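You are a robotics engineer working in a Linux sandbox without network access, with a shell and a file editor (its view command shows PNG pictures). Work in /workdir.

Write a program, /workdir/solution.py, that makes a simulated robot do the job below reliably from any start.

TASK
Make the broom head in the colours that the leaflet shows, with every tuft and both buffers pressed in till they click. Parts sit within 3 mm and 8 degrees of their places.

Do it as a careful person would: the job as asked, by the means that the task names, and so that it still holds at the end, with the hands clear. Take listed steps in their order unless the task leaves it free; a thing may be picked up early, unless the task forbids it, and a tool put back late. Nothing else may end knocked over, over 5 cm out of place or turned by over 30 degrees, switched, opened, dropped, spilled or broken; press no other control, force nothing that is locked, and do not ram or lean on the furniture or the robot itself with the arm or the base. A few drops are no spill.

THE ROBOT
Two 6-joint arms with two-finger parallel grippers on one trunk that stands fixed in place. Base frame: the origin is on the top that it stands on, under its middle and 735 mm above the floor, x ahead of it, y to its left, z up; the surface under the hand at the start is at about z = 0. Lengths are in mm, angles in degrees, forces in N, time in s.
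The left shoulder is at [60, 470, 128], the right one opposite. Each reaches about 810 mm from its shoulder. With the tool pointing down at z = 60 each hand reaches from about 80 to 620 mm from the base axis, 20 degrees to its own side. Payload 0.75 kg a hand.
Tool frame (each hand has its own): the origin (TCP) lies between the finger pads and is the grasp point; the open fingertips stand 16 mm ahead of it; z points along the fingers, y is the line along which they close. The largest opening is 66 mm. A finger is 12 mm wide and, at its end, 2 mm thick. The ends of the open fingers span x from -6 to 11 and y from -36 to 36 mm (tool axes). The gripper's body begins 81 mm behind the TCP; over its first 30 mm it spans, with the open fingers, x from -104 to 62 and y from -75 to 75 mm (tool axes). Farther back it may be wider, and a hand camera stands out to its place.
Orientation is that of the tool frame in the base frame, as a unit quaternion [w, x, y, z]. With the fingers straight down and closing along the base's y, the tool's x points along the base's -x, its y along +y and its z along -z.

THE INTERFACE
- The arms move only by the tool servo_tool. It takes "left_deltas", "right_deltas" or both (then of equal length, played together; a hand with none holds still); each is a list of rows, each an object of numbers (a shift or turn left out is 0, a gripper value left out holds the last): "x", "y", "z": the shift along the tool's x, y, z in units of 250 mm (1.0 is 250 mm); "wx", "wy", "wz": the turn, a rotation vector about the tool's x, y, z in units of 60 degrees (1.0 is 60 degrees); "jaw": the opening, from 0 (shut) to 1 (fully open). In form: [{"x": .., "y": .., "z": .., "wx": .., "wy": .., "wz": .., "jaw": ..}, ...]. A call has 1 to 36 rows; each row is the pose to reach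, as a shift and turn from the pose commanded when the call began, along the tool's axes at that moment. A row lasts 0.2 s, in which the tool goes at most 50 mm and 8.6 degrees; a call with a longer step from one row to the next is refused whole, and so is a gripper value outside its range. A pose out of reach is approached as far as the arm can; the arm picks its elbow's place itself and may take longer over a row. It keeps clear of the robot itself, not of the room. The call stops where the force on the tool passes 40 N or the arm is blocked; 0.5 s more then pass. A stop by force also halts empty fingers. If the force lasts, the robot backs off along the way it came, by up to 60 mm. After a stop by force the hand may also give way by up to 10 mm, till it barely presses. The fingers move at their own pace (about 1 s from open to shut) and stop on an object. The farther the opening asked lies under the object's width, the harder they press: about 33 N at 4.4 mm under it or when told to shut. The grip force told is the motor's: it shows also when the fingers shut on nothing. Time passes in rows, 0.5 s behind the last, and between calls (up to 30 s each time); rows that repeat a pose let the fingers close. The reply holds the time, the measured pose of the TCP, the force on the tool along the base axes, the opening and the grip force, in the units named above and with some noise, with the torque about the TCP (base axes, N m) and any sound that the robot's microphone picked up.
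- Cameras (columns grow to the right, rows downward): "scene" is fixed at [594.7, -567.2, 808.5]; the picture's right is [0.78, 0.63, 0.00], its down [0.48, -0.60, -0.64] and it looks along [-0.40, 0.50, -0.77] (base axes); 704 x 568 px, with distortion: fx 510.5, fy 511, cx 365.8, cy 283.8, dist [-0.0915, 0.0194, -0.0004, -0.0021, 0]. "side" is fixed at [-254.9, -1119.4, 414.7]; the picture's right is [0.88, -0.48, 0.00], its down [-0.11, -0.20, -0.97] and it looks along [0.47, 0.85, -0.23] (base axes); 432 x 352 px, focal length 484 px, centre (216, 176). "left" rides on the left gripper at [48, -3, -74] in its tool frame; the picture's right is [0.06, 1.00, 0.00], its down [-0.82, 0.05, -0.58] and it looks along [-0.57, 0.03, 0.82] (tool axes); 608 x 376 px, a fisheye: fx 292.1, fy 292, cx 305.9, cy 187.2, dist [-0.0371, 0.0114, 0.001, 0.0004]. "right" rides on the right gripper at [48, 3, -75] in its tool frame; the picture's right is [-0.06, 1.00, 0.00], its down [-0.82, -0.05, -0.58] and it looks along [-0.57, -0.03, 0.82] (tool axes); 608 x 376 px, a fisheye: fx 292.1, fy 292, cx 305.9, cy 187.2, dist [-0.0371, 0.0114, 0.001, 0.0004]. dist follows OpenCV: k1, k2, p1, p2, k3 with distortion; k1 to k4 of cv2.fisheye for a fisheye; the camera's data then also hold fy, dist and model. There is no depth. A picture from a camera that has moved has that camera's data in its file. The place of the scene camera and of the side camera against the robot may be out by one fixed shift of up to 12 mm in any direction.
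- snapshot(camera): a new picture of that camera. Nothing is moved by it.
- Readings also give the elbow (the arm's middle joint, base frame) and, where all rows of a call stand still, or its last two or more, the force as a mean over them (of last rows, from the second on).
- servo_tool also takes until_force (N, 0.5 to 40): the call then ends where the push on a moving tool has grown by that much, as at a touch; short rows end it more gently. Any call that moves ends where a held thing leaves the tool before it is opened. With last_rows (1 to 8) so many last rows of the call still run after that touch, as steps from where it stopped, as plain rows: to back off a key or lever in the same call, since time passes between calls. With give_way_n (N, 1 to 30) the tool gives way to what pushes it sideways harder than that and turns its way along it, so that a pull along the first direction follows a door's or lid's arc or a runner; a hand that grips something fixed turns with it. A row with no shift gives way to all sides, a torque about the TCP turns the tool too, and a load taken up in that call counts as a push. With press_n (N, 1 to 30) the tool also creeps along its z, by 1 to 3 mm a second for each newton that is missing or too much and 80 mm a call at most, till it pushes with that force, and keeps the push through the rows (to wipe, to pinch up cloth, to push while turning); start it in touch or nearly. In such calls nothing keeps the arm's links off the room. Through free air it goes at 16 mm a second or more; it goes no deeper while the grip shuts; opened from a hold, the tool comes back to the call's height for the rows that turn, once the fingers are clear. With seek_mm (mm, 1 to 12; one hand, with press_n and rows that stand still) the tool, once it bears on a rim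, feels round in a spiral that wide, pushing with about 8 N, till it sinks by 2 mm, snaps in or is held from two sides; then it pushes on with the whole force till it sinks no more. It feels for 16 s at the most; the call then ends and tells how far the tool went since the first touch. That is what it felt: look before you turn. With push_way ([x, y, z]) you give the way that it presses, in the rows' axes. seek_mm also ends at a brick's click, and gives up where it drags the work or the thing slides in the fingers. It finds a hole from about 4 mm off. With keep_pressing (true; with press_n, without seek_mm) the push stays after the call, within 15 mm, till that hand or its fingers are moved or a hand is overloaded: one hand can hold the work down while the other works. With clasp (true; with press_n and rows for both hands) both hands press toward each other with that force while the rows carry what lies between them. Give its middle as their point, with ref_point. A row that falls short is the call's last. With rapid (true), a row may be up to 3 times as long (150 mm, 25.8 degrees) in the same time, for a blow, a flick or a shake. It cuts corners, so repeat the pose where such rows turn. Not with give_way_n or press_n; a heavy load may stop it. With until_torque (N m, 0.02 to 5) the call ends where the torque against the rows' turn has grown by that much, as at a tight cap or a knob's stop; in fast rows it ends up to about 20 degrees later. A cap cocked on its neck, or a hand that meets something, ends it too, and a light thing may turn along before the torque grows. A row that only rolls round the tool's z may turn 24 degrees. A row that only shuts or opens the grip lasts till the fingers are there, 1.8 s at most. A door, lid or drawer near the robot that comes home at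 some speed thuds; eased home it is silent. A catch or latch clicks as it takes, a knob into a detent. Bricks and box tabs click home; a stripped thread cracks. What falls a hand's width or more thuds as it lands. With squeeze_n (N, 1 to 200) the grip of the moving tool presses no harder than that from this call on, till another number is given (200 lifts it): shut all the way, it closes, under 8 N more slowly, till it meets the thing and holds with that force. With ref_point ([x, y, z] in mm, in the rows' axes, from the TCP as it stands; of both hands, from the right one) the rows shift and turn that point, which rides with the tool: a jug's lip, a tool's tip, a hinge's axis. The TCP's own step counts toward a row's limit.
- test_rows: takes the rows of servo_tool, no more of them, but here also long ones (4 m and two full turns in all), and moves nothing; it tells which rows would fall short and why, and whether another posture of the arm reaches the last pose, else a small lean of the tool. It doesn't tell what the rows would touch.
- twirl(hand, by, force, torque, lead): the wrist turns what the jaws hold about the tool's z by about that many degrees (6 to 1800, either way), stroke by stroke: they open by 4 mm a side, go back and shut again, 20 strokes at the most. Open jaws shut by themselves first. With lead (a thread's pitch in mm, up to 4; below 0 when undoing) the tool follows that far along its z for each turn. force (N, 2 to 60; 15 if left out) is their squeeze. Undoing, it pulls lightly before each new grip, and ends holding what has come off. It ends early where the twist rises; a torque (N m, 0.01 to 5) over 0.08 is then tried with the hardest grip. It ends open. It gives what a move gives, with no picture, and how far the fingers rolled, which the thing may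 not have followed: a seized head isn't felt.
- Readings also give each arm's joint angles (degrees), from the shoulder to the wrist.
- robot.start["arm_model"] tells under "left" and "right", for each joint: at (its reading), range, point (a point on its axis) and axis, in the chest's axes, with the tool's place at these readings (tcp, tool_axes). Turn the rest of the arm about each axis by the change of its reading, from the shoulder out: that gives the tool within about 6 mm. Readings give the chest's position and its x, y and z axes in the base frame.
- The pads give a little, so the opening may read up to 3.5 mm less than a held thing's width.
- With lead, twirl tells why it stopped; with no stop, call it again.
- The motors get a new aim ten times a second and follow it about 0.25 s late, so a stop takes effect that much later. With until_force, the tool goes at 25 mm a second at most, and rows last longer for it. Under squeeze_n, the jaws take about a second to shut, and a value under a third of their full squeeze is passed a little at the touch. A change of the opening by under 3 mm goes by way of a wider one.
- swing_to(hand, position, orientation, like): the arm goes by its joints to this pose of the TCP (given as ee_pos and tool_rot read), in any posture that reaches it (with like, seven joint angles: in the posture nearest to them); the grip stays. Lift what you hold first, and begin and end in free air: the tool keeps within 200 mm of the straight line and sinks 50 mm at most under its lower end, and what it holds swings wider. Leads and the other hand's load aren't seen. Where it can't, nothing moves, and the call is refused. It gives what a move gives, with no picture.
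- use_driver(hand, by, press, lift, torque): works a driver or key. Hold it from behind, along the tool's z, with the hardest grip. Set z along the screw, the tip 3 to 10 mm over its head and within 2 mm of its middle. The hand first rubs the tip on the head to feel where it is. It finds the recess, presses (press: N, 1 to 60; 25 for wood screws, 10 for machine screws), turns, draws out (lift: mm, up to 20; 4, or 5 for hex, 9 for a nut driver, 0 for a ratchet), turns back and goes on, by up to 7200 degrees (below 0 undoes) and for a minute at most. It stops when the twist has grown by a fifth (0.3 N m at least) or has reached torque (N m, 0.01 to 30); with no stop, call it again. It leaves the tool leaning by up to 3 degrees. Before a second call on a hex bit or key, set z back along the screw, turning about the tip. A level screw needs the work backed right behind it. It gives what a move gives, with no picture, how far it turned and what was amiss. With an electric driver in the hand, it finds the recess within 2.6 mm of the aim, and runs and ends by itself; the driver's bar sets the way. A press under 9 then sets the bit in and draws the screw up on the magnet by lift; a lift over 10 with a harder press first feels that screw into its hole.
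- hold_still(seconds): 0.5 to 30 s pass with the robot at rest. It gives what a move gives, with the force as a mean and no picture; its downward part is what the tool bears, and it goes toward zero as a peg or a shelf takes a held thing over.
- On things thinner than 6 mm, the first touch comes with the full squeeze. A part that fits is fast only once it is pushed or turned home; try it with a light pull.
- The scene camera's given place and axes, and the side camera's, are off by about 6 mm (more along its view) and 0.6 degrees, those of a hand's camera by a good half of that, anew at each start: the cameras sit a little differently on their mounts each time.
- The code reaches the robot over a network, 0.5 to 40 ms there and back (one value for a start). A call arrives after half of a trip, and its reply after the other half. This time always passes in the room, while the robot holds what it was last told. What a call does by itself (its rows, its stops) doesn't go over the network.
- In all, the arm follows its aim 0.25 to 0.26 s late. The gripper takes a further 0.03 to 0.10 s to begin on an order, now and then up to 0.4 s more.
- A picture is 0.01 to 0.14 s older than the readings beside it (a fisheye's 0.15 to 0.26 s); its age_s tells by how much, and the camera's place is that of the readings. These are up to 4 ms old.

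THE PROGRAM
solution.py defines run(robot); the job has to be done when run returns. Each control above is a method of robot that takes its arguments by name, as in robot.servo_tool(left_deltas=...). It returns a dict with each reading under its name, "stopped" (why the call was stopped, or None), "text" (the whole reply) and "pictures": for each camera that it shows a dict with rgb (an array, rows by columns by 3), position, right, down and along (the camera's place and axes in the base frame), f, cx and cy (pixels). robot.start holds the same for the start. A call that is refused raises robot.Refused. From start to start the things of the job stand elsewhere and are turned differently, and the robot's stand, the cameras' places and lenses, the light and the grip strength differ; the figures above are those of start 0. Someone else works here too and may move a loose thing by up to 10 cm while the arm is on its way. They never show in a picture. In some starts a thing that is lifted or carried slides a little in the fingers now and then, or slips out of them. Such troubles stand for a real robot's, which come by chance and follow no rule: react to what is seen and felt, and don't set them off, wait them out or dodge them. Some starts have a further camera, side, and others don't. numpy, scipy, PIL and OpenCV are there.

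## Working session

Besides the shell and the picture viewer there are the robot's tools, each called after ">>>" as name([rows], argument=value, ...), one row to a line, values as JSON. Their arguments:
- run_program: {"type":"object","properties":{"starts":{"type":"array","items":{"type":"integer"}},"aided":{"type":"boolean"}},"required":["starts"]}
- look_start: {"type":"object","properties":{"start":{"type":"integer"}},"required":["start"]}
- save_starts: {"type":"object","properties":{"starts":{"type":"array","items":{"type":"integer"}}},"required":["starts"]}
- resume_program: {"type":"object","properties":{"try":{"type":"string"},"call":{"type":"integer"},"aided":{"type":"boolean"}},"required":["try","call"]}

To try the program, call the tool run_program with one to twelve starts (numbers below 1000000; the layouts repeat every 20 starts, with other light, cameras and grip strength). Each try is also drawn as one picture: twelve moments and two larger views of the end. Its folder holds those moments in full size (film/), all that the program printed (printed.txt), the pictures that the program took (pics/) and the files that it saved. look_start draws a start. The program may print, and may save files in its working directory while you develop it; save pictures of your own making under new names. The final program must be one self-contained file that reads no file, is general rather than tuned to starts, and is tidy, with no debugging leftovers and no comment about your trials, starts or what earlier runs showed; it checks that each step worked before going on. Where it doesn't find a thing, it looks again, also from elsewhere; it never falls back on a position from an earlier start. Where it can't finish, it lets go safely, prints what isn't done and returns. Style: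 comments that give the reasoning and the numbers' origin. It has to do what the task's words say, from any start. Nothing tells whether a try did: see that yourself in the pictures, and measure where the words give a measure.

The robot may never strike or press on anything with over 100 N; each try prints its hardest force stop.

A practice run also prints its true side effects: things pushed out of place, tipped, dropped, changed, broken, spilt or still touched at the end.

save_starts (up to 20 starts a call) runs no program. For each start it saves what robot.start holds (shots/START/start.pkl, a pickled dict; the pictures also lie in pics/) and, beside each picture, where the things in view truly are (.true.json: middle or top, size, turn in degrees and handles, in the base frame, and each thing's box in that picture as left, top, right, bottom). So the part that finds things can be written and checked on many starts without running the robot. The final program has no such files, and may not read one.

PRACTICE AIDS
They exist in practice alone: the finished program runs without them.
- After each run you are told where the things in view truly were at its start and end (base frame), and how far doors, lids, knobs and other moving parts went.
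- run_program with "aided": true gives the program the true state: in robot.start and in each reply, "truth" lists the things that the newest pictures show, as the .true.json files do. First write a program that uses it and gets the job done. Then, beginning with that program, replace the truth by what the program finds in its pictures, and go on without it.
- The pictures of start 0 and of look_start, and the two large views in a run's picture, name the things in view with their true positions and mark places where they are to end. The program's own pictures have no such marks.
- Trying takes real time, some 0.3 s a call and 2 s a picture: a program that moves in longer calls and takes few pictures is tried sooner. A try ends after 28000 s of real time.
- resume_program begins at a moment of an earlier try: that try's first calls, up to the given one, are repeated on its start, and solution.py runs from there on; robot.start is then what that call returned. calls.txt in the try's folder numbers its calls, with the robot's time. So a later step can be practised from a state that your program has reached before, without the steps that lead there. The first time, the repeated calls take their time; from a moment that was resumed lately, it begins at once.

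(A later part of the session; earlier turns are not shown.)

>>> run_program(starts=[39,40,41,42,43,44,45,46,47,48,49,50])

```text
start 39: the program ran to its end; ended at 913 s after 685 calls; force stops 0; side effects: none; picture: runs/025_start39/film.png
truly, at the start (base frame, mm): cream tuft middle [391.0, 396.0, 52.0], turned -22.0 degrees; cream tuft middle [245.0, 349.0, 52.0], turned 91.0 degrees; cream tuft middle [455.0, -244.0, 52.0], turned 125.0 degrees; cream tuft middle [386.0, 456.0, 52.0], turned 121.0 degrees; cream tuft middle [288.0, 441.0, 52.0], turned -82.0 degrees; cream tuft middle [241.0, 276.0, 52.0], turned -3.0 degrees; golden tuft middle [289.0, -304.0, 52.0], turned 61.0 degrees; golden tuft middle [302.0, 5.0, 52.0], turned -92.0 degrees; golden tuft middle [354.0, -7.0, 52.0], turned 25.0 degrees; golden tuft middle [434.0, 127.0, 52.0], turned 38.0 degrees; dark brown tuft middle [401.0, 299.0, 52.0], turned 85.0 degrees; dark brown tuft middle [415.0, -292.0, 52.0], turned -61.0 degrees; dark brown tuft middle [244.0, -217.0, 52.0], turned 146.0 degrees; dark brown tuft middle [454.0, 396.0, 52.0], turned -97.0 degrees; rubber buffer middle [431.0, 54.0, 20.0], turned 177.0 degrees; rubber buffer middle [420.0, -102.0, 20.0], turned 75.0 degrees
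truly, at the end (base frame, mm): cream tuft middle [230.0, 26.0, 62.0], turned -173.0 degrees; cream tuft middle [230.0, 66.0, 62.0], turned 105.0 degrees; cream tuft middle [188.0, 25.0, 62.0], turned 63.0 degrees; cream tuft middle [230.0, 106.0, 62.0], turned 61.0 degrees; cream tuft middle [188.0, 105.0, 62.0], turned -145.0 degrees; cream tuft middle [188.0, 65.0, 62.0], turned -109.0 degrees; golden tuft middle [230.0, -14.0, 62.0], turned 60.0 degrees; golden tuft middle [188.0, -15.0, 62.0], turned -92.0 degrees; golden tuft middle [230.0, 146.0, 62.0], turned -51.0 degrees; golden tuft middle [188.0, 145.0, 62.0], turned 8.0 degrees; dark brown tuft middle [188.0, 185.0, 62.0], turned -21.0 degrees; dark brown tuft middle [231.0, -54.0, 62.0], turned -46.0 degrees; dark brown tuft middle [189.0, -55.0, 62.0], turned 131.0 degrees; dark brown tuft middle [230.0, 186.0, 62.0], turned 142.0 degrees; rubber buffer middle [209.0, 228.0, 30.0], turned 174.0 degrees; rubber buffer middle [210.0, -98.0, 30.0], turned 74.0 degrees
Done: all tufts and both buffers clicked home.

start 40: the program ran to its end; ended at 861 s after 649 calls; force stops 0; side effects: none; picture: runs/025_start40/film.png
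truly, at the start (base frame, mm): cream tuft middle [442.0, 222.0, 52.0], turned -105.0 degrees; cream tuft middle [431.0, 50.0, 52.0], turned -146.0 degrees; cream tuft middle [492.0, -181.0, 52.0], turned 169.0 degrees; cream tuft middle [389.0, 356.0, 52.0], turned -37.0 degrees; cream tuft middle [277.0, 340.0, 52.0], turned -142.0 degrees; cream tuft middle [489.0, 203.0, 52.0], turned -110.0 degrees; golden tuft middle [475.0, -134.0, 52.0], turned 113.0 degrees; golden tuft middle [426.0, -136.0, 52.0], turned 140.0 degrees; golden tuft middle [291.0, -349.0, 52.0], turned -60.0 degrees; golden tuft middle [508.0, -299.0, 52.0], turned -86.0 degrees; dark brown tuft middle [419.0, 3.0, 52.0], turned 23.0 degrees; dark brown tuft middle [422.0, -411.0, 52.0], turned 90.0 degrees; dark brown tuft middle [336.0, -424.0, 52.0], turned -122.0 degrees; dark brown tuft middle [322.0, 185.0, 52.0], turned -77.0 degrees; rubber buffer middle [288.0, 245.0, 20.0], turned -88.0 degrees; rubber buffer middle [316.0, -281.0, 20.0], turned 147.0 degrees
truly, at the end (base frame, mm): cream tuft middle [239.0, -75.0, 62.0], turned 178.0 degrees; cream tuft middle [239.0, -35.0, 62.0], turned -161.0 degrees; cream tuft middle [281.0, -75.0, 62.0], turned 169.0 degrees; cream tuft middle [280.0, 5.0, 62.0], turned -158.0 degrees; cream tuft middle [238.0, 5.0, 62.0], turned -173.0 degrees; cream tuft middle [281.0, -35.0, 62.0], turned -171.0 degrees; golden tuft middle [238.0, 45.0, 62.0], turned 157.0 degrees; golden tuft middle [239.0, -115.0, 62.0], turned -147.0 degrees; golden tuft middle [281.0, -115.0, 62.0], turned -61.0 degrees; golden tuft middle [280.0, 45.0, 62.0], turned -10.0 degrees; dark brown tuft middle [238.0, 85.0, 62.0], turned -23.0 degrees; dark brown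 tuft middle [239.0, -155.0, 62.0], turned 164.0 degrees; dark brown tuft middle [281.0, -155.0, 62.0], turned 12.0 degrees; dark brown tuft middle [280.0, 85.0, 62.0], turned -77.0 degrees; rubber buffer middle [259.0, 128.0, 30.0], turned -74.0 degrees; rubber buffer middle [260.0, -198.0, 30.0], turned -107.0 degrees
Done: all tufts and both buffers clicked home.

start 41: the program ran to its end; ended at 1019 s after 754 calls; force stops 0; side effects: none; picture: runs/025_start41/film.png
truly, at the start (base frame, mm): cream tuft middle [458.0, 313.0, 52.0], turned -128.0 degrees; cream tuft middle [315.0, 377.0, 40.0], turned 142.0 degrees; cream tuft middle [458.0, -361.0, 52.0], turned -156.0 degrees; cream tuft middle [460.0, 185.0, 52.0], turned -76.0 degrees; cream tuft middle [349.0, 62.0, 52.0], turned -77.0 degrees; cream tuft middle [294.0, 173.0, 52.0], turned -118.0 degrees; golden tuft middle [333.0, -135.0, 52.0], turned 41.0 degrees; golden tuft middle [360.0, -399.0, 52.0], turned 33.0 degrees; golden tuft middle [279.0, -382.0, 52.0], turned -132.0 degrees; golden tuft middle [465.0, -254.0, 52.0], turned 70.0 degrees; dark brown tuft middle [307.0, 238.0, 52.0], turned 71.0 degrees; dark brown tuft middle [327.0, -196.0, 52.0], turned 62.0 degrees; dark brown tuft middle [465.0, -121.0, 52.0], turned 85.0 degrees; dark brown tuft middle [468.0, 258.0, 52.0], turned 156.0 degrees; rubber buffer middle [374.0, -25.0, 20.0], turned 46.0 degrees; rubber buffer middle [289.0, -270.0, 20.0], turned -107.0 degrees
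truly, at the end (base frame, mm): cream tuft middle [280.0, 6.0, 62.0], turned -143.0 degrees; cream tuft middle [238.0, -74.0, 62.0], turned -55.0 degrees; cream tuft middle [280.0, -74.0, 62.0], turned -112.0 degrees; cream tuft middle [238.0, 6.0, 62.0], turned -63.0 degrees; cream tuft middle [280.0, -34.0, 62.0], turned -108.0 degrees; cream tuft middle [238.0, -34.0, 62.0], turned -118.0 degrees; golden tuft middle [280.0, 46.0, 62.0], turned 19.0 degrees; golden tuft middle [238.0, -114.0, 62.0], turned 79.0 degrees; golden tuft middle [238.0, 46.0, 62.0], turned -133.0 degrees; golden tuft middle [280.0, -114.0, 62.0], turned 172.0 degrees; dark brown tuft middle [238.0, 86.0, 62.0], turned -18.0 degrees; dark brown tuft middle [280.0, -154.0, 62.0], turned 153.0 degrees; dark brown tuft middle [238.0, -154.0, 62.0], turned 84.0 degrees; dark brown tuft middle [280.0, 86.0, 62.0], turned 110.0 degrees; rubber buffer middle [259.0, 129.0, 30.0], turned 45.0 degrees; rubber buffer middle [259.0, -197.0, 30.0], turned -122.0 degrees
Trying again: the left arm was stopped in row 13 (left hand): the held thing left the tool; the commanded pose is now the measured one
Done: all tufts and both buffers clicked home.

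start 42: the program ran to its end; ended at 1118 s after 789 calls; force stops 0; side effects: none; picture: runs/025_start42/film.png
truly, at the start (base frame, mm): cream tuft middle [315.0, 30.0, 52.0], turned -79.0 degrees; cream tuft middle [290.0, 110.0, 52.0], turned 170.0 degrees; cream tuft middle [408.0, -75.0, 52.0], turned 79.0 degrees; cream tuft middle [435.0, 35.0, 52.0], turned 155.0 degrees; cream tuft middle [454.0, 342.0, 52.0], turned 130.0 degrees; cream tuft middle [321.0, 452.0, 25.0], turned 166.0 degrees; golden tuft middle [416.0, -357.0, 52.0], turned -175.0 degrees; golden tuft middle [273.0, -348.0, 52.0], turned -45.0 degrees; golden tuft middle [506.0, -306.0, 10.0], turned -104.0 degrees; golden tuft middle [375.0, 78.0, 52.0], turned 131.0 degrees; dark brown tuft middle [430.0, 267.0, 52.0], turned 114.0 degrees; dark brown tuft middle [346.0, -71.0, 52.0], turned 156.0 degrees; dark brown tuft middle [411.0, -278.0, 52.0], turned 69.0 degrees; dark brown tuft middle [225.0, 237.0, 52.0], turned 134.0 degrees; rubber buffer middle [428.0, -199.0, 20.0], turned -149.0 degrees; rubber buffer middle [437.0, 94.0, 20.0], turned 83.0 degrees
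truly, at the end (base frame, mm): cream tuft middle [231.0, 15.0, 62.0], turned -111.0 degrees; cream tuft middle [188.0, 55.0, 62.0], turned -101.0 degrees; cream tuft middle [231.0, -25.0, 62.0], turned -175.0 degrees; cream tuft middle [189.0, -25.0, 62.0], turned -145.0 degrees; cream tuft middle [230.0, 55.0, 62.0], turned 68.0 degrees; cream tuft middle [189.0, 15.0, 62.0], turned -59.0 degrees; golden tuft middle [231.0, -65.0, 62.0], turned -146.0 degrees; golden tuft middle [188.0, 95.0, 62.0], turned -45.0 degrees; golden tuft middle [189.0, -65.0, 62.0], turned 152.0 degrees; golden tuft middle [230.0, 95.0, 62.0], turned 83.0 degrees; dark brown tuft middle [230.0, 135.0, 62.0], turned 84.0 degrees; dark brown tuft middle [189.0, -105.0, 62.0], turned -174.0 degrees; dark brown tuft middle [231.0, -105.0, 62.0], turned 175.0 degrees; dark brown tuft middle [188.0, 135.0, 62.0], turned 40.0 degrees; rubber buffer middle [210.0, -148.0, 30.0], turned -152.0 degrees; rubber buffer middle [209.0, 178.0, 30.0], turned 81.0 degrees
Done: all tufts and both buffers clicked home.

start 43: the program ran to its end; ended at 1286 s after 908 calls; force stops 0; side effects: none; picture: runs/025_start43/film.png
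truly, at the start (base frame, mm): cream tuft middle [487.0, 211.0, 52.0], turned -67.0 degrees; cream tuft middle [484.0, 343.0, 52.0], turned -44.0 degrees; cream tuft middle [327.0, -199.0, 52.0], turned 157.0 degrees; cream tuft middle [471.0, 126.0, 52.0], turned -55.0 degrees; cream tuft middle [448.0, 414.0, 52.0], turned 27.0 degrees; cream tuft middle [309.0, 393.0, 52.0], turned -132.0 degrees; golden tuft middle [302.0, -382.0, 10.0], turned -2.0 degrees; golden tuft middle [416.0, -11.0, 52.0], turned 68.0 degrees; golden tuft middle [354.0, 34.0, 52.0], turned 53.0 degrees; golden tuft middle [475.0, -173.0, 52.0], turned 92.0 degrees; dark brown tuft middle [272.0, 268.0, 52.0], turned -97.0 degrees; dark brown tuft middle [415.0, 80.0, 52.0], turned -34.0 degrees; dark brown tuft middle [489.0, -104.0, 52.0], turned -31.0 degrees; dark brown tuft middle [259.0, 400.0, 52.0], turned -53.0 degrees; rubber buffer middle [414.0, 154.0, 20.0], turned -115.0 degrees; rubber buffer middle [273.0, -189.0, 20.0], turned -20.0 degrees
truly, at the end (base frame, mm): cream tuft middle [281.0, 65.0, 62.0], turned -158.0 degrees; cream tuft middle [281.0, 25.0, 62.0], turned -103.0 degrees; cream tuft middle [239.0, 25.0, 62.0], turned 171.0 degrees; cream tuft middle [239.0, 65.0, 62.0], turned -100.0 degrees; cream tuft middle [281.0, 105.0, 62.0], turned -100.0 degrees; cream tuft middle [239.0, 105.0, 62.0], turned -120.0 degrees; golden tuft middle [239.0, -15.0, 62.0], turned 148.0 degrees; golden tuft middle [280.0, 145.0, 62.0], turned 38.0 degrees; golden tuft middle [238.0, 145.0, 62.0], turned 77.0 degrees; golden tuft middle [281.0, -15.0, 62.0], turned 153.0 degrees; dark brown tuft middle [239.0, -55.0, 62.0], turned 158.0 degrees; dark brown tuft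 middle [238.0, 185.0, 62.0], turned -80.0 degrees; dark brown tuft middle [281.0, -55.0, 62.0], turned 44.0 degrees; dark brown tuft middle [280.0, 185.0, 62.0], turned 157.0 degrees; rubber buffer middle [259.0, 228.0, 30.0], turned -88.0 degrees; rubber buffer middle [260.0, -98.0, 30.0], turned -52.0 degrees
Trying again: the left arm was stopped in row 9 (left hand): the held thing left the tool; the commanded pose is now the measured one
Trying again: the fingers did not close on the buffer part
Done: all tufts and both buffers clicked home.

start 44: the program ran to its end; ended at 880 s after 689 calls; force stops 0; side effects: none; picture: runs/025_start44/film.png
truly, at the start (base frame, mm): cream tuft middle [381.0, -48.0, 52.0], turned -168.0 degrees; cream tuft middle [240.0, 211.0, 52.0], turned -54.0 degrees; cream tuft middle [421.0, 83.0, 52.0], turned 175.0 degrees; cream tuft middle [245.0, 151.0, 52.0], turned -162.0 degrees; cream tuft middle [320.0, 304.0, 52.0], turned -134.0 degrees; cream tuft middle [347.0, -101.0, 52.0], turned 178.0 degrees; golden tuft middle [411.0, -305.0, 52.0], turned 75.0 degrees; golden tuft middle [405.0, -253.0, 52.0], turned 108.0 degrees; golden tuft middle [422.0, -372.0, 52.0], turned -88.0 degrees; golden tuft middle [423.0, -165.0, 52.0], turned 92.0 degrees; dark brown tuft middle [394.0, -120.0, 52.0], turned -95.0 degrees; dark brown tuft middle [314.0, -463.0, 52.0], turned 100.0 degrees; dark brown tuft middle [365.0, -172.0, 52.0], turned -16.0 degrees; dark brown tuft middle [428.0, 215.0, 52.0], turned -132.0 degrees; rubber buffer middle [378.0, 297.0, 20.0], turned -9.0 degrees; rubber buffer middle [238.0, -326.0, 20.0], turned 39.0 degrees
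truly, at the end (base frame, mm): cream tuft middle [231.0, -85.0, 62.0], turned -139.0 degrees; cream tuft middle [188.0, -45.0, 62.0], turned 35.0 degrees; cream tuft middle [231.0, -125.0, 62.0], turned 174.0 degrees; cream tuft middle [189.0, -85.0, 62.0], turned -149.0 degrees; cream tuft middle [230.0, -45.0, 62.0], turned 137.0 degrees; cream tuft middle [189.0, -125.0, 62.0], turned -92.0 degrees; golden tuft middle [230.0, -5.0, 62.0], turned 90.0 degrees; golden tuft middle [189.0, -165.0, 62.0], turned 123.0 degrees; golden tuft middle [231.0, -165.0, 62.0], turned -59.0 degrees; golden tuft middle [188.0, -5.0, 62.0], turned 92.0 degrees; dark brown tuft middle [188.0, 35.0, 62.0], turned 143.0 degrees; dark brown tuft middle [231.0, -205.0, 62.0], turned -109.0 degrees; dark brown tuft middle [189.0, -205.0, 62.0], turned -62.0 degrees; dark brown tuft middle [230.0, 35.0, 62.0], turned 137.0 degrees; rubber buffer middle [209.0, 78.0, 30.0], turned -131.0 degrees; rubber buffer middle [210.0, -248.0, 30.0], turned 17.0 degrees
Done: all tufts and both buffers clicked home.

start 45: the program ran to its end; ended at 841 s after 636 calls; force stops 0; side effects: none; picture: runs/025_start45/film.png
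truly, at the start (base frame, mm): cream tuft middle [443.0, -7.0, 52.0], turned -91.0 degrees; cream tuft middle [367.0, 428.0, 52.0], turned -38.0 degrees; cream tuft middle [487.0, 161.0, 52.0], turned 18.0 degrees; cream tuft middle [272.0, 387.0, 52.0], turned 135.0 degrees; cream tuft middle [339.0, 65.0, 52.0], turned -139.0 degrees; cream tuft middle [316.0, 472.0, 40.0], turned 95.0 degrees; golden tuft middle [477.0, -76.0, 52.0], turned -22.0 degrees; golden tuft middle [375.0, 1.0, 52.0], turned 37.0 degrees; golden tuft middle [281.0, -215.0, 52.0], turned 69.0 degrees; golden tuft middle [439.0, -314.0, 52.0], turned 46.0 degrees; dark brown tuft middle [313.0, 308.0, 52.0], turned -2.0 degrees; dark brown tuft middle [449.0, -188.0, 52.0], turned 36.0 degrees; dark brown tuft middle [268.0, -304.0, 52.0], turned -114.0 degrees; dark brown tuft middle [456.0, 224.0, 52.0], turned -31.0 degrees; rubber buffer middle [269.0, 275.0, 20.0], turned -85.0 degrees; rubber buffer middle [457.0, 41.0, 20.0], turned 89.0 degrees
truly, at the end (base frame, mm): cream tuft middle [280.0, 65.0, 62.0], turned -61.0 degrees; cream tuft middle [238.0, 105.0, 62.0], turned -83.0 degrees; cream tuft middle [238.0, 25.0, 62.0], turned 78.0 degrees; cream tuft middle [280.0, 25.0, 62.0], turned 121.0 degrees; cream tuft middle [238.0, 65.0, 62.0], turned 129.0 degrees; cream tuft middle [280.0, 105.0, 62.0], turned 51.0 degrees; golden tuft middle [238.0, 145.0, 62.0], turned 53.0 degrees; golden tuft middle [280.0, 145.0, 62.0], turned 6.0 degrees; golden tuft middle [239.0, -15.0, 62.0], turned 114.0 degrees; golden tuft middle [281.0, -15.0, 62.0], turned 152.0 degrees; dark brown tuft middle [280.0, 185.0, 62.0], turned -109.0 degrees; dark brown tuft middle [239.0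, -55.0, 62.0], turned 125.0 degrees; dark brown tuft middle [281.0, -55.0, 62.0], turned -8.0 degrees; dark brown tuft middle [238.0, 185.0, 62.0], turned -121.0 degrees; rubber buffer middle [259.0, 228.0, 30.0], turned -70.0 degrees; rubber buffer middle [260.0, -98.0, 30.0], turned 131.0 degrees
Done: all tufts and both buffers clicked home.

start 46: the program ran to its end; ended at 844 s after 635 calls; force stops 0; side effects: none; picture: runs/025_start46/film.png
truly, at the start (base frame, mm): cream tuft middle [501.0, 360.0, 52.0], turned -165.0 degrees; cream tuft middle [297.0, 440.0, 52.0], turned -179.0 degrees; cream tuft middle [488.0, -1.0, 52.0], turned -24.0 degrees; cream tuft middle [490.0, 143.0, 52.0], turned -170.0 degrees; cream tuft middle [429.0, 168.0, 52.0], turned -134.0 degrees; cream tuft middle [267.0, 338.0, 52.0], turned 137.0 degrees; golden tuft middle [365.0, -288.0, 52.0], turned -31.0 degrees; golden tuft middle [402.0, -35.0, 52.0], turned -85.0 degrees; golden tuft middle [317.0, -331.0, 52.0], turned -137.0 degrees; golden tuft middle [300.0, -227.0, 52.0], turned 3.0 degrees; dark brown tuft middle [480.0, 291.0, 52.0], turned 105.0 degrees; dark brown tuft middle [429.0, -320.0, 52.0], turned -162.0 degrees; dark brown tuft middle [374.0, 15.0, 52.0], turned -129.0 degrees; dark brown tuft middle [459.0, 236.0, 52.0], turned -175.0 degrees; rubber buffer middle [260.0, -180.0, 20.0], turned -102.0 degrees; rubber buffer middle [336.0, 92.0, 20.0], turned 163.0 degrees
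truly, at the end (base frame, mm): cream tuft middle [239.0, 104.0, 62.0], turned -120.0 degrees; cream tuft middle [281.0, 105.0, 62.0], turned 152.0 degrees; cream tuft middle [239.0, 64.0, 62.0], turned -71.0 degrees; cream tuft middle [281.0, 65.0, 62.0], turned 97.0 degrees; cream tuft middle [239.0, 24.0, 62.0], turned -121.0 degrees; cream tuft middle [281.0, 25.0, 62.0], turned -14.0 degrees; golden tuft middle [239.0, -16.0, 62.0], turned 73.0 degrees; golden tuft middle [280.0, 145.0, 62.0], turned -115.0 degrees; golden tuft middle [281.0, -15.0, 62.0], turned -123.0 degrees; golden tuft middle [238.0, 144.0, 62.0], turned 95.0 degrees; dark brown tuft middle [280.0, 185.0, 62.0], turned 88.0 degrees; dark brown tuft middle [281.0, -55.0, 62.0], turned -134.0 degrees; dark brown tuft middle [239.0, -56.0, 62.0], turned -145.0 degrees; dark brown tuft middle [238.0, 184.0, 62.0], turned 91.0 degrees; rubber buffer middle [260.0, -98.0, 30.0], turned -15.0 degrees; rubber buffer middle [259.0, 228.0, 30.0], turned -127.0 degrees
Done: all tufts and both buffers clicked home.

start 47: the program ran to its end; ended at 861 s after 651 calls; force stops 0; side effects: none; picture: runs/025_start47/film.png
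truly, at the start (base frame, mm): cream tuft middle [341.0, 392.0, 52.0], turned 14.0 degrees; cream tuft middle [455.0, 311.0, 52.0], turned 154.0 degrees; cream tuft middle [470.0, -200.0, 52.0], turned 11.0 degrees; cream tuft middle [421.0, -20.0, 52.0], turned -44.0 degrees; cream tuft middle [430.0, 88.0, 52.0], turned 5.0 degrees; cream tuft middle [423.0, 395.0, 52.0], turned 52.0 degrees; golden tuft middle [484.0, 84.0, 52.0], turned 3.0 degrees; golden tuft middle [434.0, -345.0, 52.0], turned 49.0 degrees; golden tuft middle [309.0, -374.0, 52.0], turned -28.0 degrees; golden tuft middle [483.0, -14.0, 52.0], turned 13.0 degrees; dark brown tuft middle [470.0, 240.0, 52.0], turned 82.0 degrees; dark brown tuft middle [371.0, 9.0, 52.0], turned -64.0 degrees; dark brown tuft middle [494.0, -334.0, 52.0], turned -123.0 degrees; dark brown tuft middle [262.0, 272.0, 52.0], turned -174.0 degrees; rubber buffer middle [312.0, 266.0, 20.0], turned 175.0 degrees; rubber buffer middle [364.0, -69.0, 20.0], turned -41.0 degrees
truly, at the end (base frame, mm): cream tuft middle [238.0, 55.0, 62.0], turned 90.0 degrees; cream tuft middle [280.0, -25.0, 62.0], turned 152.0 degrees; cream tuft middle [238.0, -25.0, 62.0], turned -19.0 degrees; cream tuft middle [238.0, 15.0, 62.0], turned -14.0 degrees; cream tuft middle [280.0, 15.0, 62.0], turned -58.0 degrees; cream tuft middle [280.0, 55.0, 62.0], turned 5.0 degrees; golden tuft middle [280.0, 95.0, 62.0], turned -88.0 degrees; golden tuft middle [238.0, 95.0, 62.0], turned 155.0 degrees; golden tuft middle [280.0, -65.0, 62.0], turned -14.0 degrees; golden tuft middle [238.0, -65.0, 62.0], turned 14.0 degrees; dark brown tuft middle [238.0, 135.0, 62.0], turned 95.0 degrees; dark brown tuft middle [238.0, -105.0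, 62.0], turned -81.0 degrees; dark brown tuft middle [280.0, -105.0, 62.0], turned -93.0 degrees; dark brown tuft middle [280.0, 135.0, 62.0], turned -159.0 degrees; rubber buffer middle [259.0, 178.0, 30.0], turned 68.0 degrees; rubber buffer middle [259.0, -148.0, 30.0], turned -86.0 degrees
Done: all tufts and both buffers clicked home.

start 48: the program ran to its end; ended at 974 s after 710 calls; force stops 0; side effects: none; picture: runs/025_start48/film.png
truly, at the start (base frame, mm): cream tuft middle [236.0, 342.0, 52.0], turned -118.0 degrees; cream tuft middle [407.0, 346.0, 52.0], turned -173.0 degrees; cream tuft middle [299.0, -341.0, 40.0], turned -75.0 degrees; cream tuft middle [373.0, 73.0, 52.0], turned 160.0 degrees; cream tuft middle [218.0, 391.0, 52.0], turned -117.0 degrees; cream tuft middle [436.0, 287.0, 52.0], turned 21.0 degrees; golden tuft middle [436.0, -119.0, 52.0], turned -48.0 degrees; golden tuft middle [423.0, -178.0, 52.0], turned -134.0 degrees; golden tuft middle [256.0, -251.0, 52.0], turned 67.0 degrees; golden tuft middle [254.0, -305.0, 52.0], turned 2.0 degrees; dark brown tuft middle [506.0, 344.0, 10.0], turned -91.0 degrees; dark brown tuft middle [346.0, -43.0, 52.0], turned -23.0 degrees; dark brown tuft middle [207.0, -227.0, 52.0], turned -68.0 degrees; dark brown tuft middle [383.0, 157.0, 52.0], turned -65.0 degrees; rubber buffer middle [430.0, -19.0, 20.0], turned 77.0 degrees; rubber buffer middle [296.0, 42.0, 20.0], turned -119.0 degrees
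truly, at the end (base frame, mm): cream tuft middle [188.0, 25.0, 62.0], turned -13.0 degrees; cream tuft middle [188.0, 105.0, 62.0], turned -112.0 degrees; cream tuft middle [230.0, 25.0, 62.0], turned -61.0 degrees; cream tuft middle [188.0, 65.0, 62.0], turned 129.0 degrees; cream tuft middle [230.0, 105.0, 62.0], turned -132.0 degrees; cream tuft middle [230.0, 65.0, 62.0], turned -86.0 degrees; golden tuft middle [230.0, 145.0, 62.0], turned 42.0 degrees; golden tuft middle [188.0, 145.0, 62.0], turned -149.0 degrees; golden tuft middle [188.0, -15.0, 62.0], turned 51.0 degrees; golden tuft middle [230.0, -15.0, 62.0], turned -14.0 degrees; dark brown tuft middle [188.0, -55.0, 62.0], turned 72.0 degrees; dark brown tuft middle [230.0, 185.0, 62.0], turned -55.0 degrees; dark brown tuft middle [230.0, -55.0, 62.0], turned -98.0 degrees; dark brown tuft middle [188.0, 185.0, 62.0], turned -81.0 degrees; rubber buffer middle [209.0, -98.0, 30.0], turned 104.0 degrees; rubber buffer middle [209.0, 228.0, 30.0], turned -61.0 degrees
Done: all tufts and both buffers clicked home.

start 49: the program ran to its end; ended at 848 s after 653 calls; force stops 0; side effects: none; picture: runs/025_start49/film.png
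truly, at the start (base frame, mm): cream tuft middle [452.0, 340.0, 52.0], turned -78.0 degrees; cream tuft middle [361.0, 122.0, 52.0], turned 134.0 degrees; cream tuft middle [228.0, -289.0, 52.0], turned 108.0 degrees; cream tuft middle [400.0, 395.0, 52.0], turned -144.0 degrees; cream tuft middle [391.0, 336.0, 52.0], turned -155.0 degrees; cream tuft middle [408.0, -68.0, 52.0], turned -6.0 degrees; golden tuft middle [279.0, 15.0, 52.0], turned -84.0 degrees; golden tuft middle [276.0, -153.0, 52.0], turned 132.0 degrees; golden tuft middle [424.0, -225.0, 52.0], turned 25.0 degrees; golden tuft middle [223.0, -220.0, 52.0], turned -64.0 degrees; dark brown tuft middle [415.0, 151.0, 52.0], turned 148.0 degrees; dark brown tuft middle [278.0, -268.0, 52.0], turned 126.0 degrees; dark brown tuft middle [418.0, -176.0, 52.0], turned -169.0 degrees; dark brown tuft middle [434.0, 77.0, 52.0], turned 123.0 degrees; rubber buffer middle [342.0, 16.0, 20.0], turned 40.0 degrees; rubber buffer middle [429.0, 19.0, 20.0], turned -80.0 degrees
truly, at the end (base frame, mm): cream tuft middle [188.0, 55.0, 62.0], turned -93.0 degrees; cream tuft middle [188.0, 15.0, 62.0], turned 44.0 degrees; cream tuft middle [189.0, -25.0, 62.0], turned 122.0 degrees; cream tuft middle [230.0, 56.0, 62.0], turned 157.0 degrees; cream tuft middle [231.0, -24.0, 62.0], turned 175.0 degrees; cream tuft middle [230.0, 16.0, 62.0], turned 37.0 degrees; golden tuft middle [230.0, 96.0, 62.0], turned -24.0 degrees; golden tuft middle [189.0, -65.0, 62.0], turned 70.0 degrees; golden tuft middle [231.0, -64.0, 62.0], turned 37.0 degrees; golden tuft middle [188.0, 95.0, 62.0], turned -79.0 degrees; dark brown tuft middle [230.0, 136.0, 62.0], turned 103.0 degrees; dark brown tuft middle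 [231.0, -104.0, 62.0], turned 125.0 degrees; dark brown tuft middle [189.0, -105.0, 62.0], turned -157.0 degrees; dark brown tuft middle [188.0, 135.0, 62.0], turned 152.0 degrees; rubber buffer middle [210.0, -147.0, 30.0], turned 39.0 degrees; rubber buffer middle [209.0, 179.0, 30.0], turned -173.0 degrees
Done: all tufts and both buffers clicked home.

start 50: the program ran to its end; ended at 940 s after 695 calls; force stops 0; side effects: none; picture: runs/025_start50/film.png
truly, at the start (base frame, mm): cream tuft middle [414.0, 42.0, 52.0], turned -56.0 degrees; cream tuft middle [495.0, 269.0, 52.0], turned -69.0 degrees; cream tuft middle [327.0, -193.0, 52.0], turned -15.0 degrees; cream tuft middle [366.0, -119.0, 52.0], turned -83.0 degrees; cream tuft middle [479.0, 76.0, 52.0], turned 13.0 degrees; cream tuft middle [362.0, 351.0, 52.0], turned -172.0 degrees; golden tuft middle [448.0, -409.0, 52.0], turned 119.0 degrees; golden tuft middle [489.0, -150.0, 52.0], turned -99.0 degrees; golden tuft middle [463.0, -12.0, 52.0], turned 73.0 degrees; golden tuft middle [295.0, -407.0, 52.0], turned -5.0 degrees; dark brown tuft middle [466.0, 157.0, 52.0], turned 5.0 degrees; dark brown tuft middle [464.0, -224.0, 52.0], turned 50.0 degrees; dark brown tuft middle [470.0, -338.0, 52.0], turned 65.0 degrees; dark brown tuft middle [324.0, 109.0, 52.0], turned -85.0 degrees; rubber buffer middle [259.0, 192.0, 20.0], turned 46.0 degrees; rubber buffer middle [442.0, -123.0, 20.0], turned -1.0 degrees
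truly, at the end (base frame, mm): cream tuft middle [239.0, -35.0, 62.0], turned -103.0 degrees; cream tuft middle [238.0, 5.0, 62.0], turned -39.0 degrees; cream tuft middle [281.0, -75.0, 62.0], turned 0.0 degrees; cream tuft middle [239.0, -75.0, 62.0], turned -175.0 degrees; cream tuft middle [281.0, -35.0, 62.0], turned -33.0 degrees; cream tuft middle [280.0, 5.0, 62.0], turned 67.0 degrees; golden tuft middle [281.0, -115.0, 62.0], turned -120.0 degrees; golden tuft middle [239.0, -115.0, 62.0], turned -23.0 degrees; golden tuft middle [280.0, 45.0, 62.0], turned -18.0 degrees; golden tuft middle [238.0, 45.0, 62.0], turned 131.0 degrees; dark brown tuft middle [238.0, 85.0, 62.0], turned -55.0 degrees; dark brown tuft middle [239.0, -155.0, 62.0], turned 80.0 degrees; dark brown tuft middle [281.0, -155.0, 62.0], turned 95.0 degrees; dark brown tuft middle [280.0, 85.0, 62.0], turned -131.0 degrees; rubber buffer middle [259.0, 128.0, 30.0], turned 59.0 degrees; rubber buffer middle [260.0, -198.0, 30.0], turned 17.0 degrees
Done: all tufts and both buffers clicked home.
```

View /workdir/runs/025_start43/film.png

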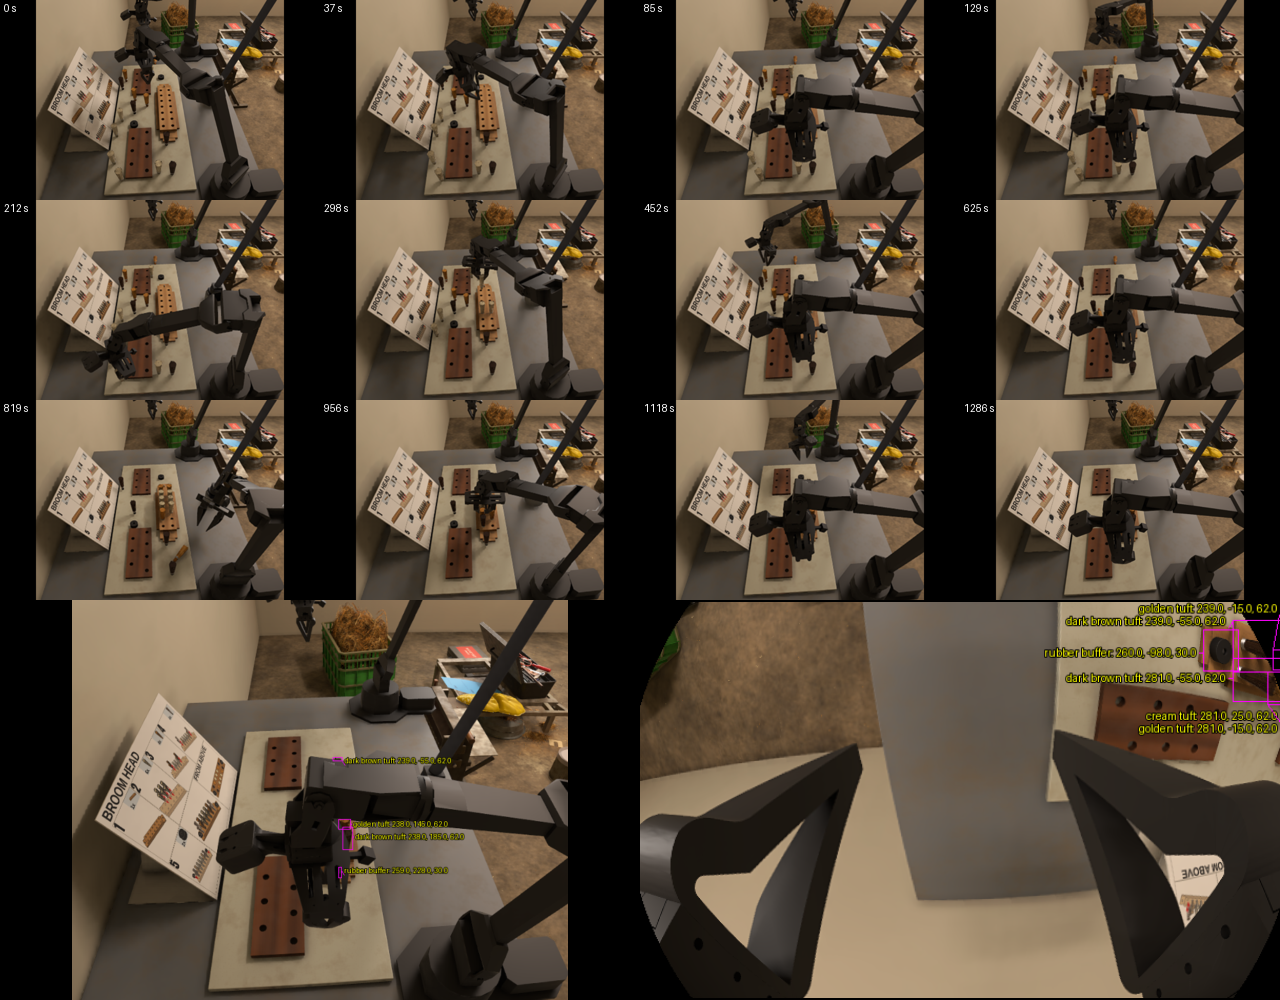

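```bash
cd /workdir; ls runs/025_start43; tail -3 runs/025_start43/calls.txt
```

```text
calls.txt
film
film.png
pics
printed.txt
solution.py
906 1282.2 s servo_tool
907 1283.0 s swing_to
908 1286.5 s servo_tool
```

```bash
cd /workdir && ./mk.sh src/dbg.py cfg.py && cat cfg.py
```

```text
(no output)
```

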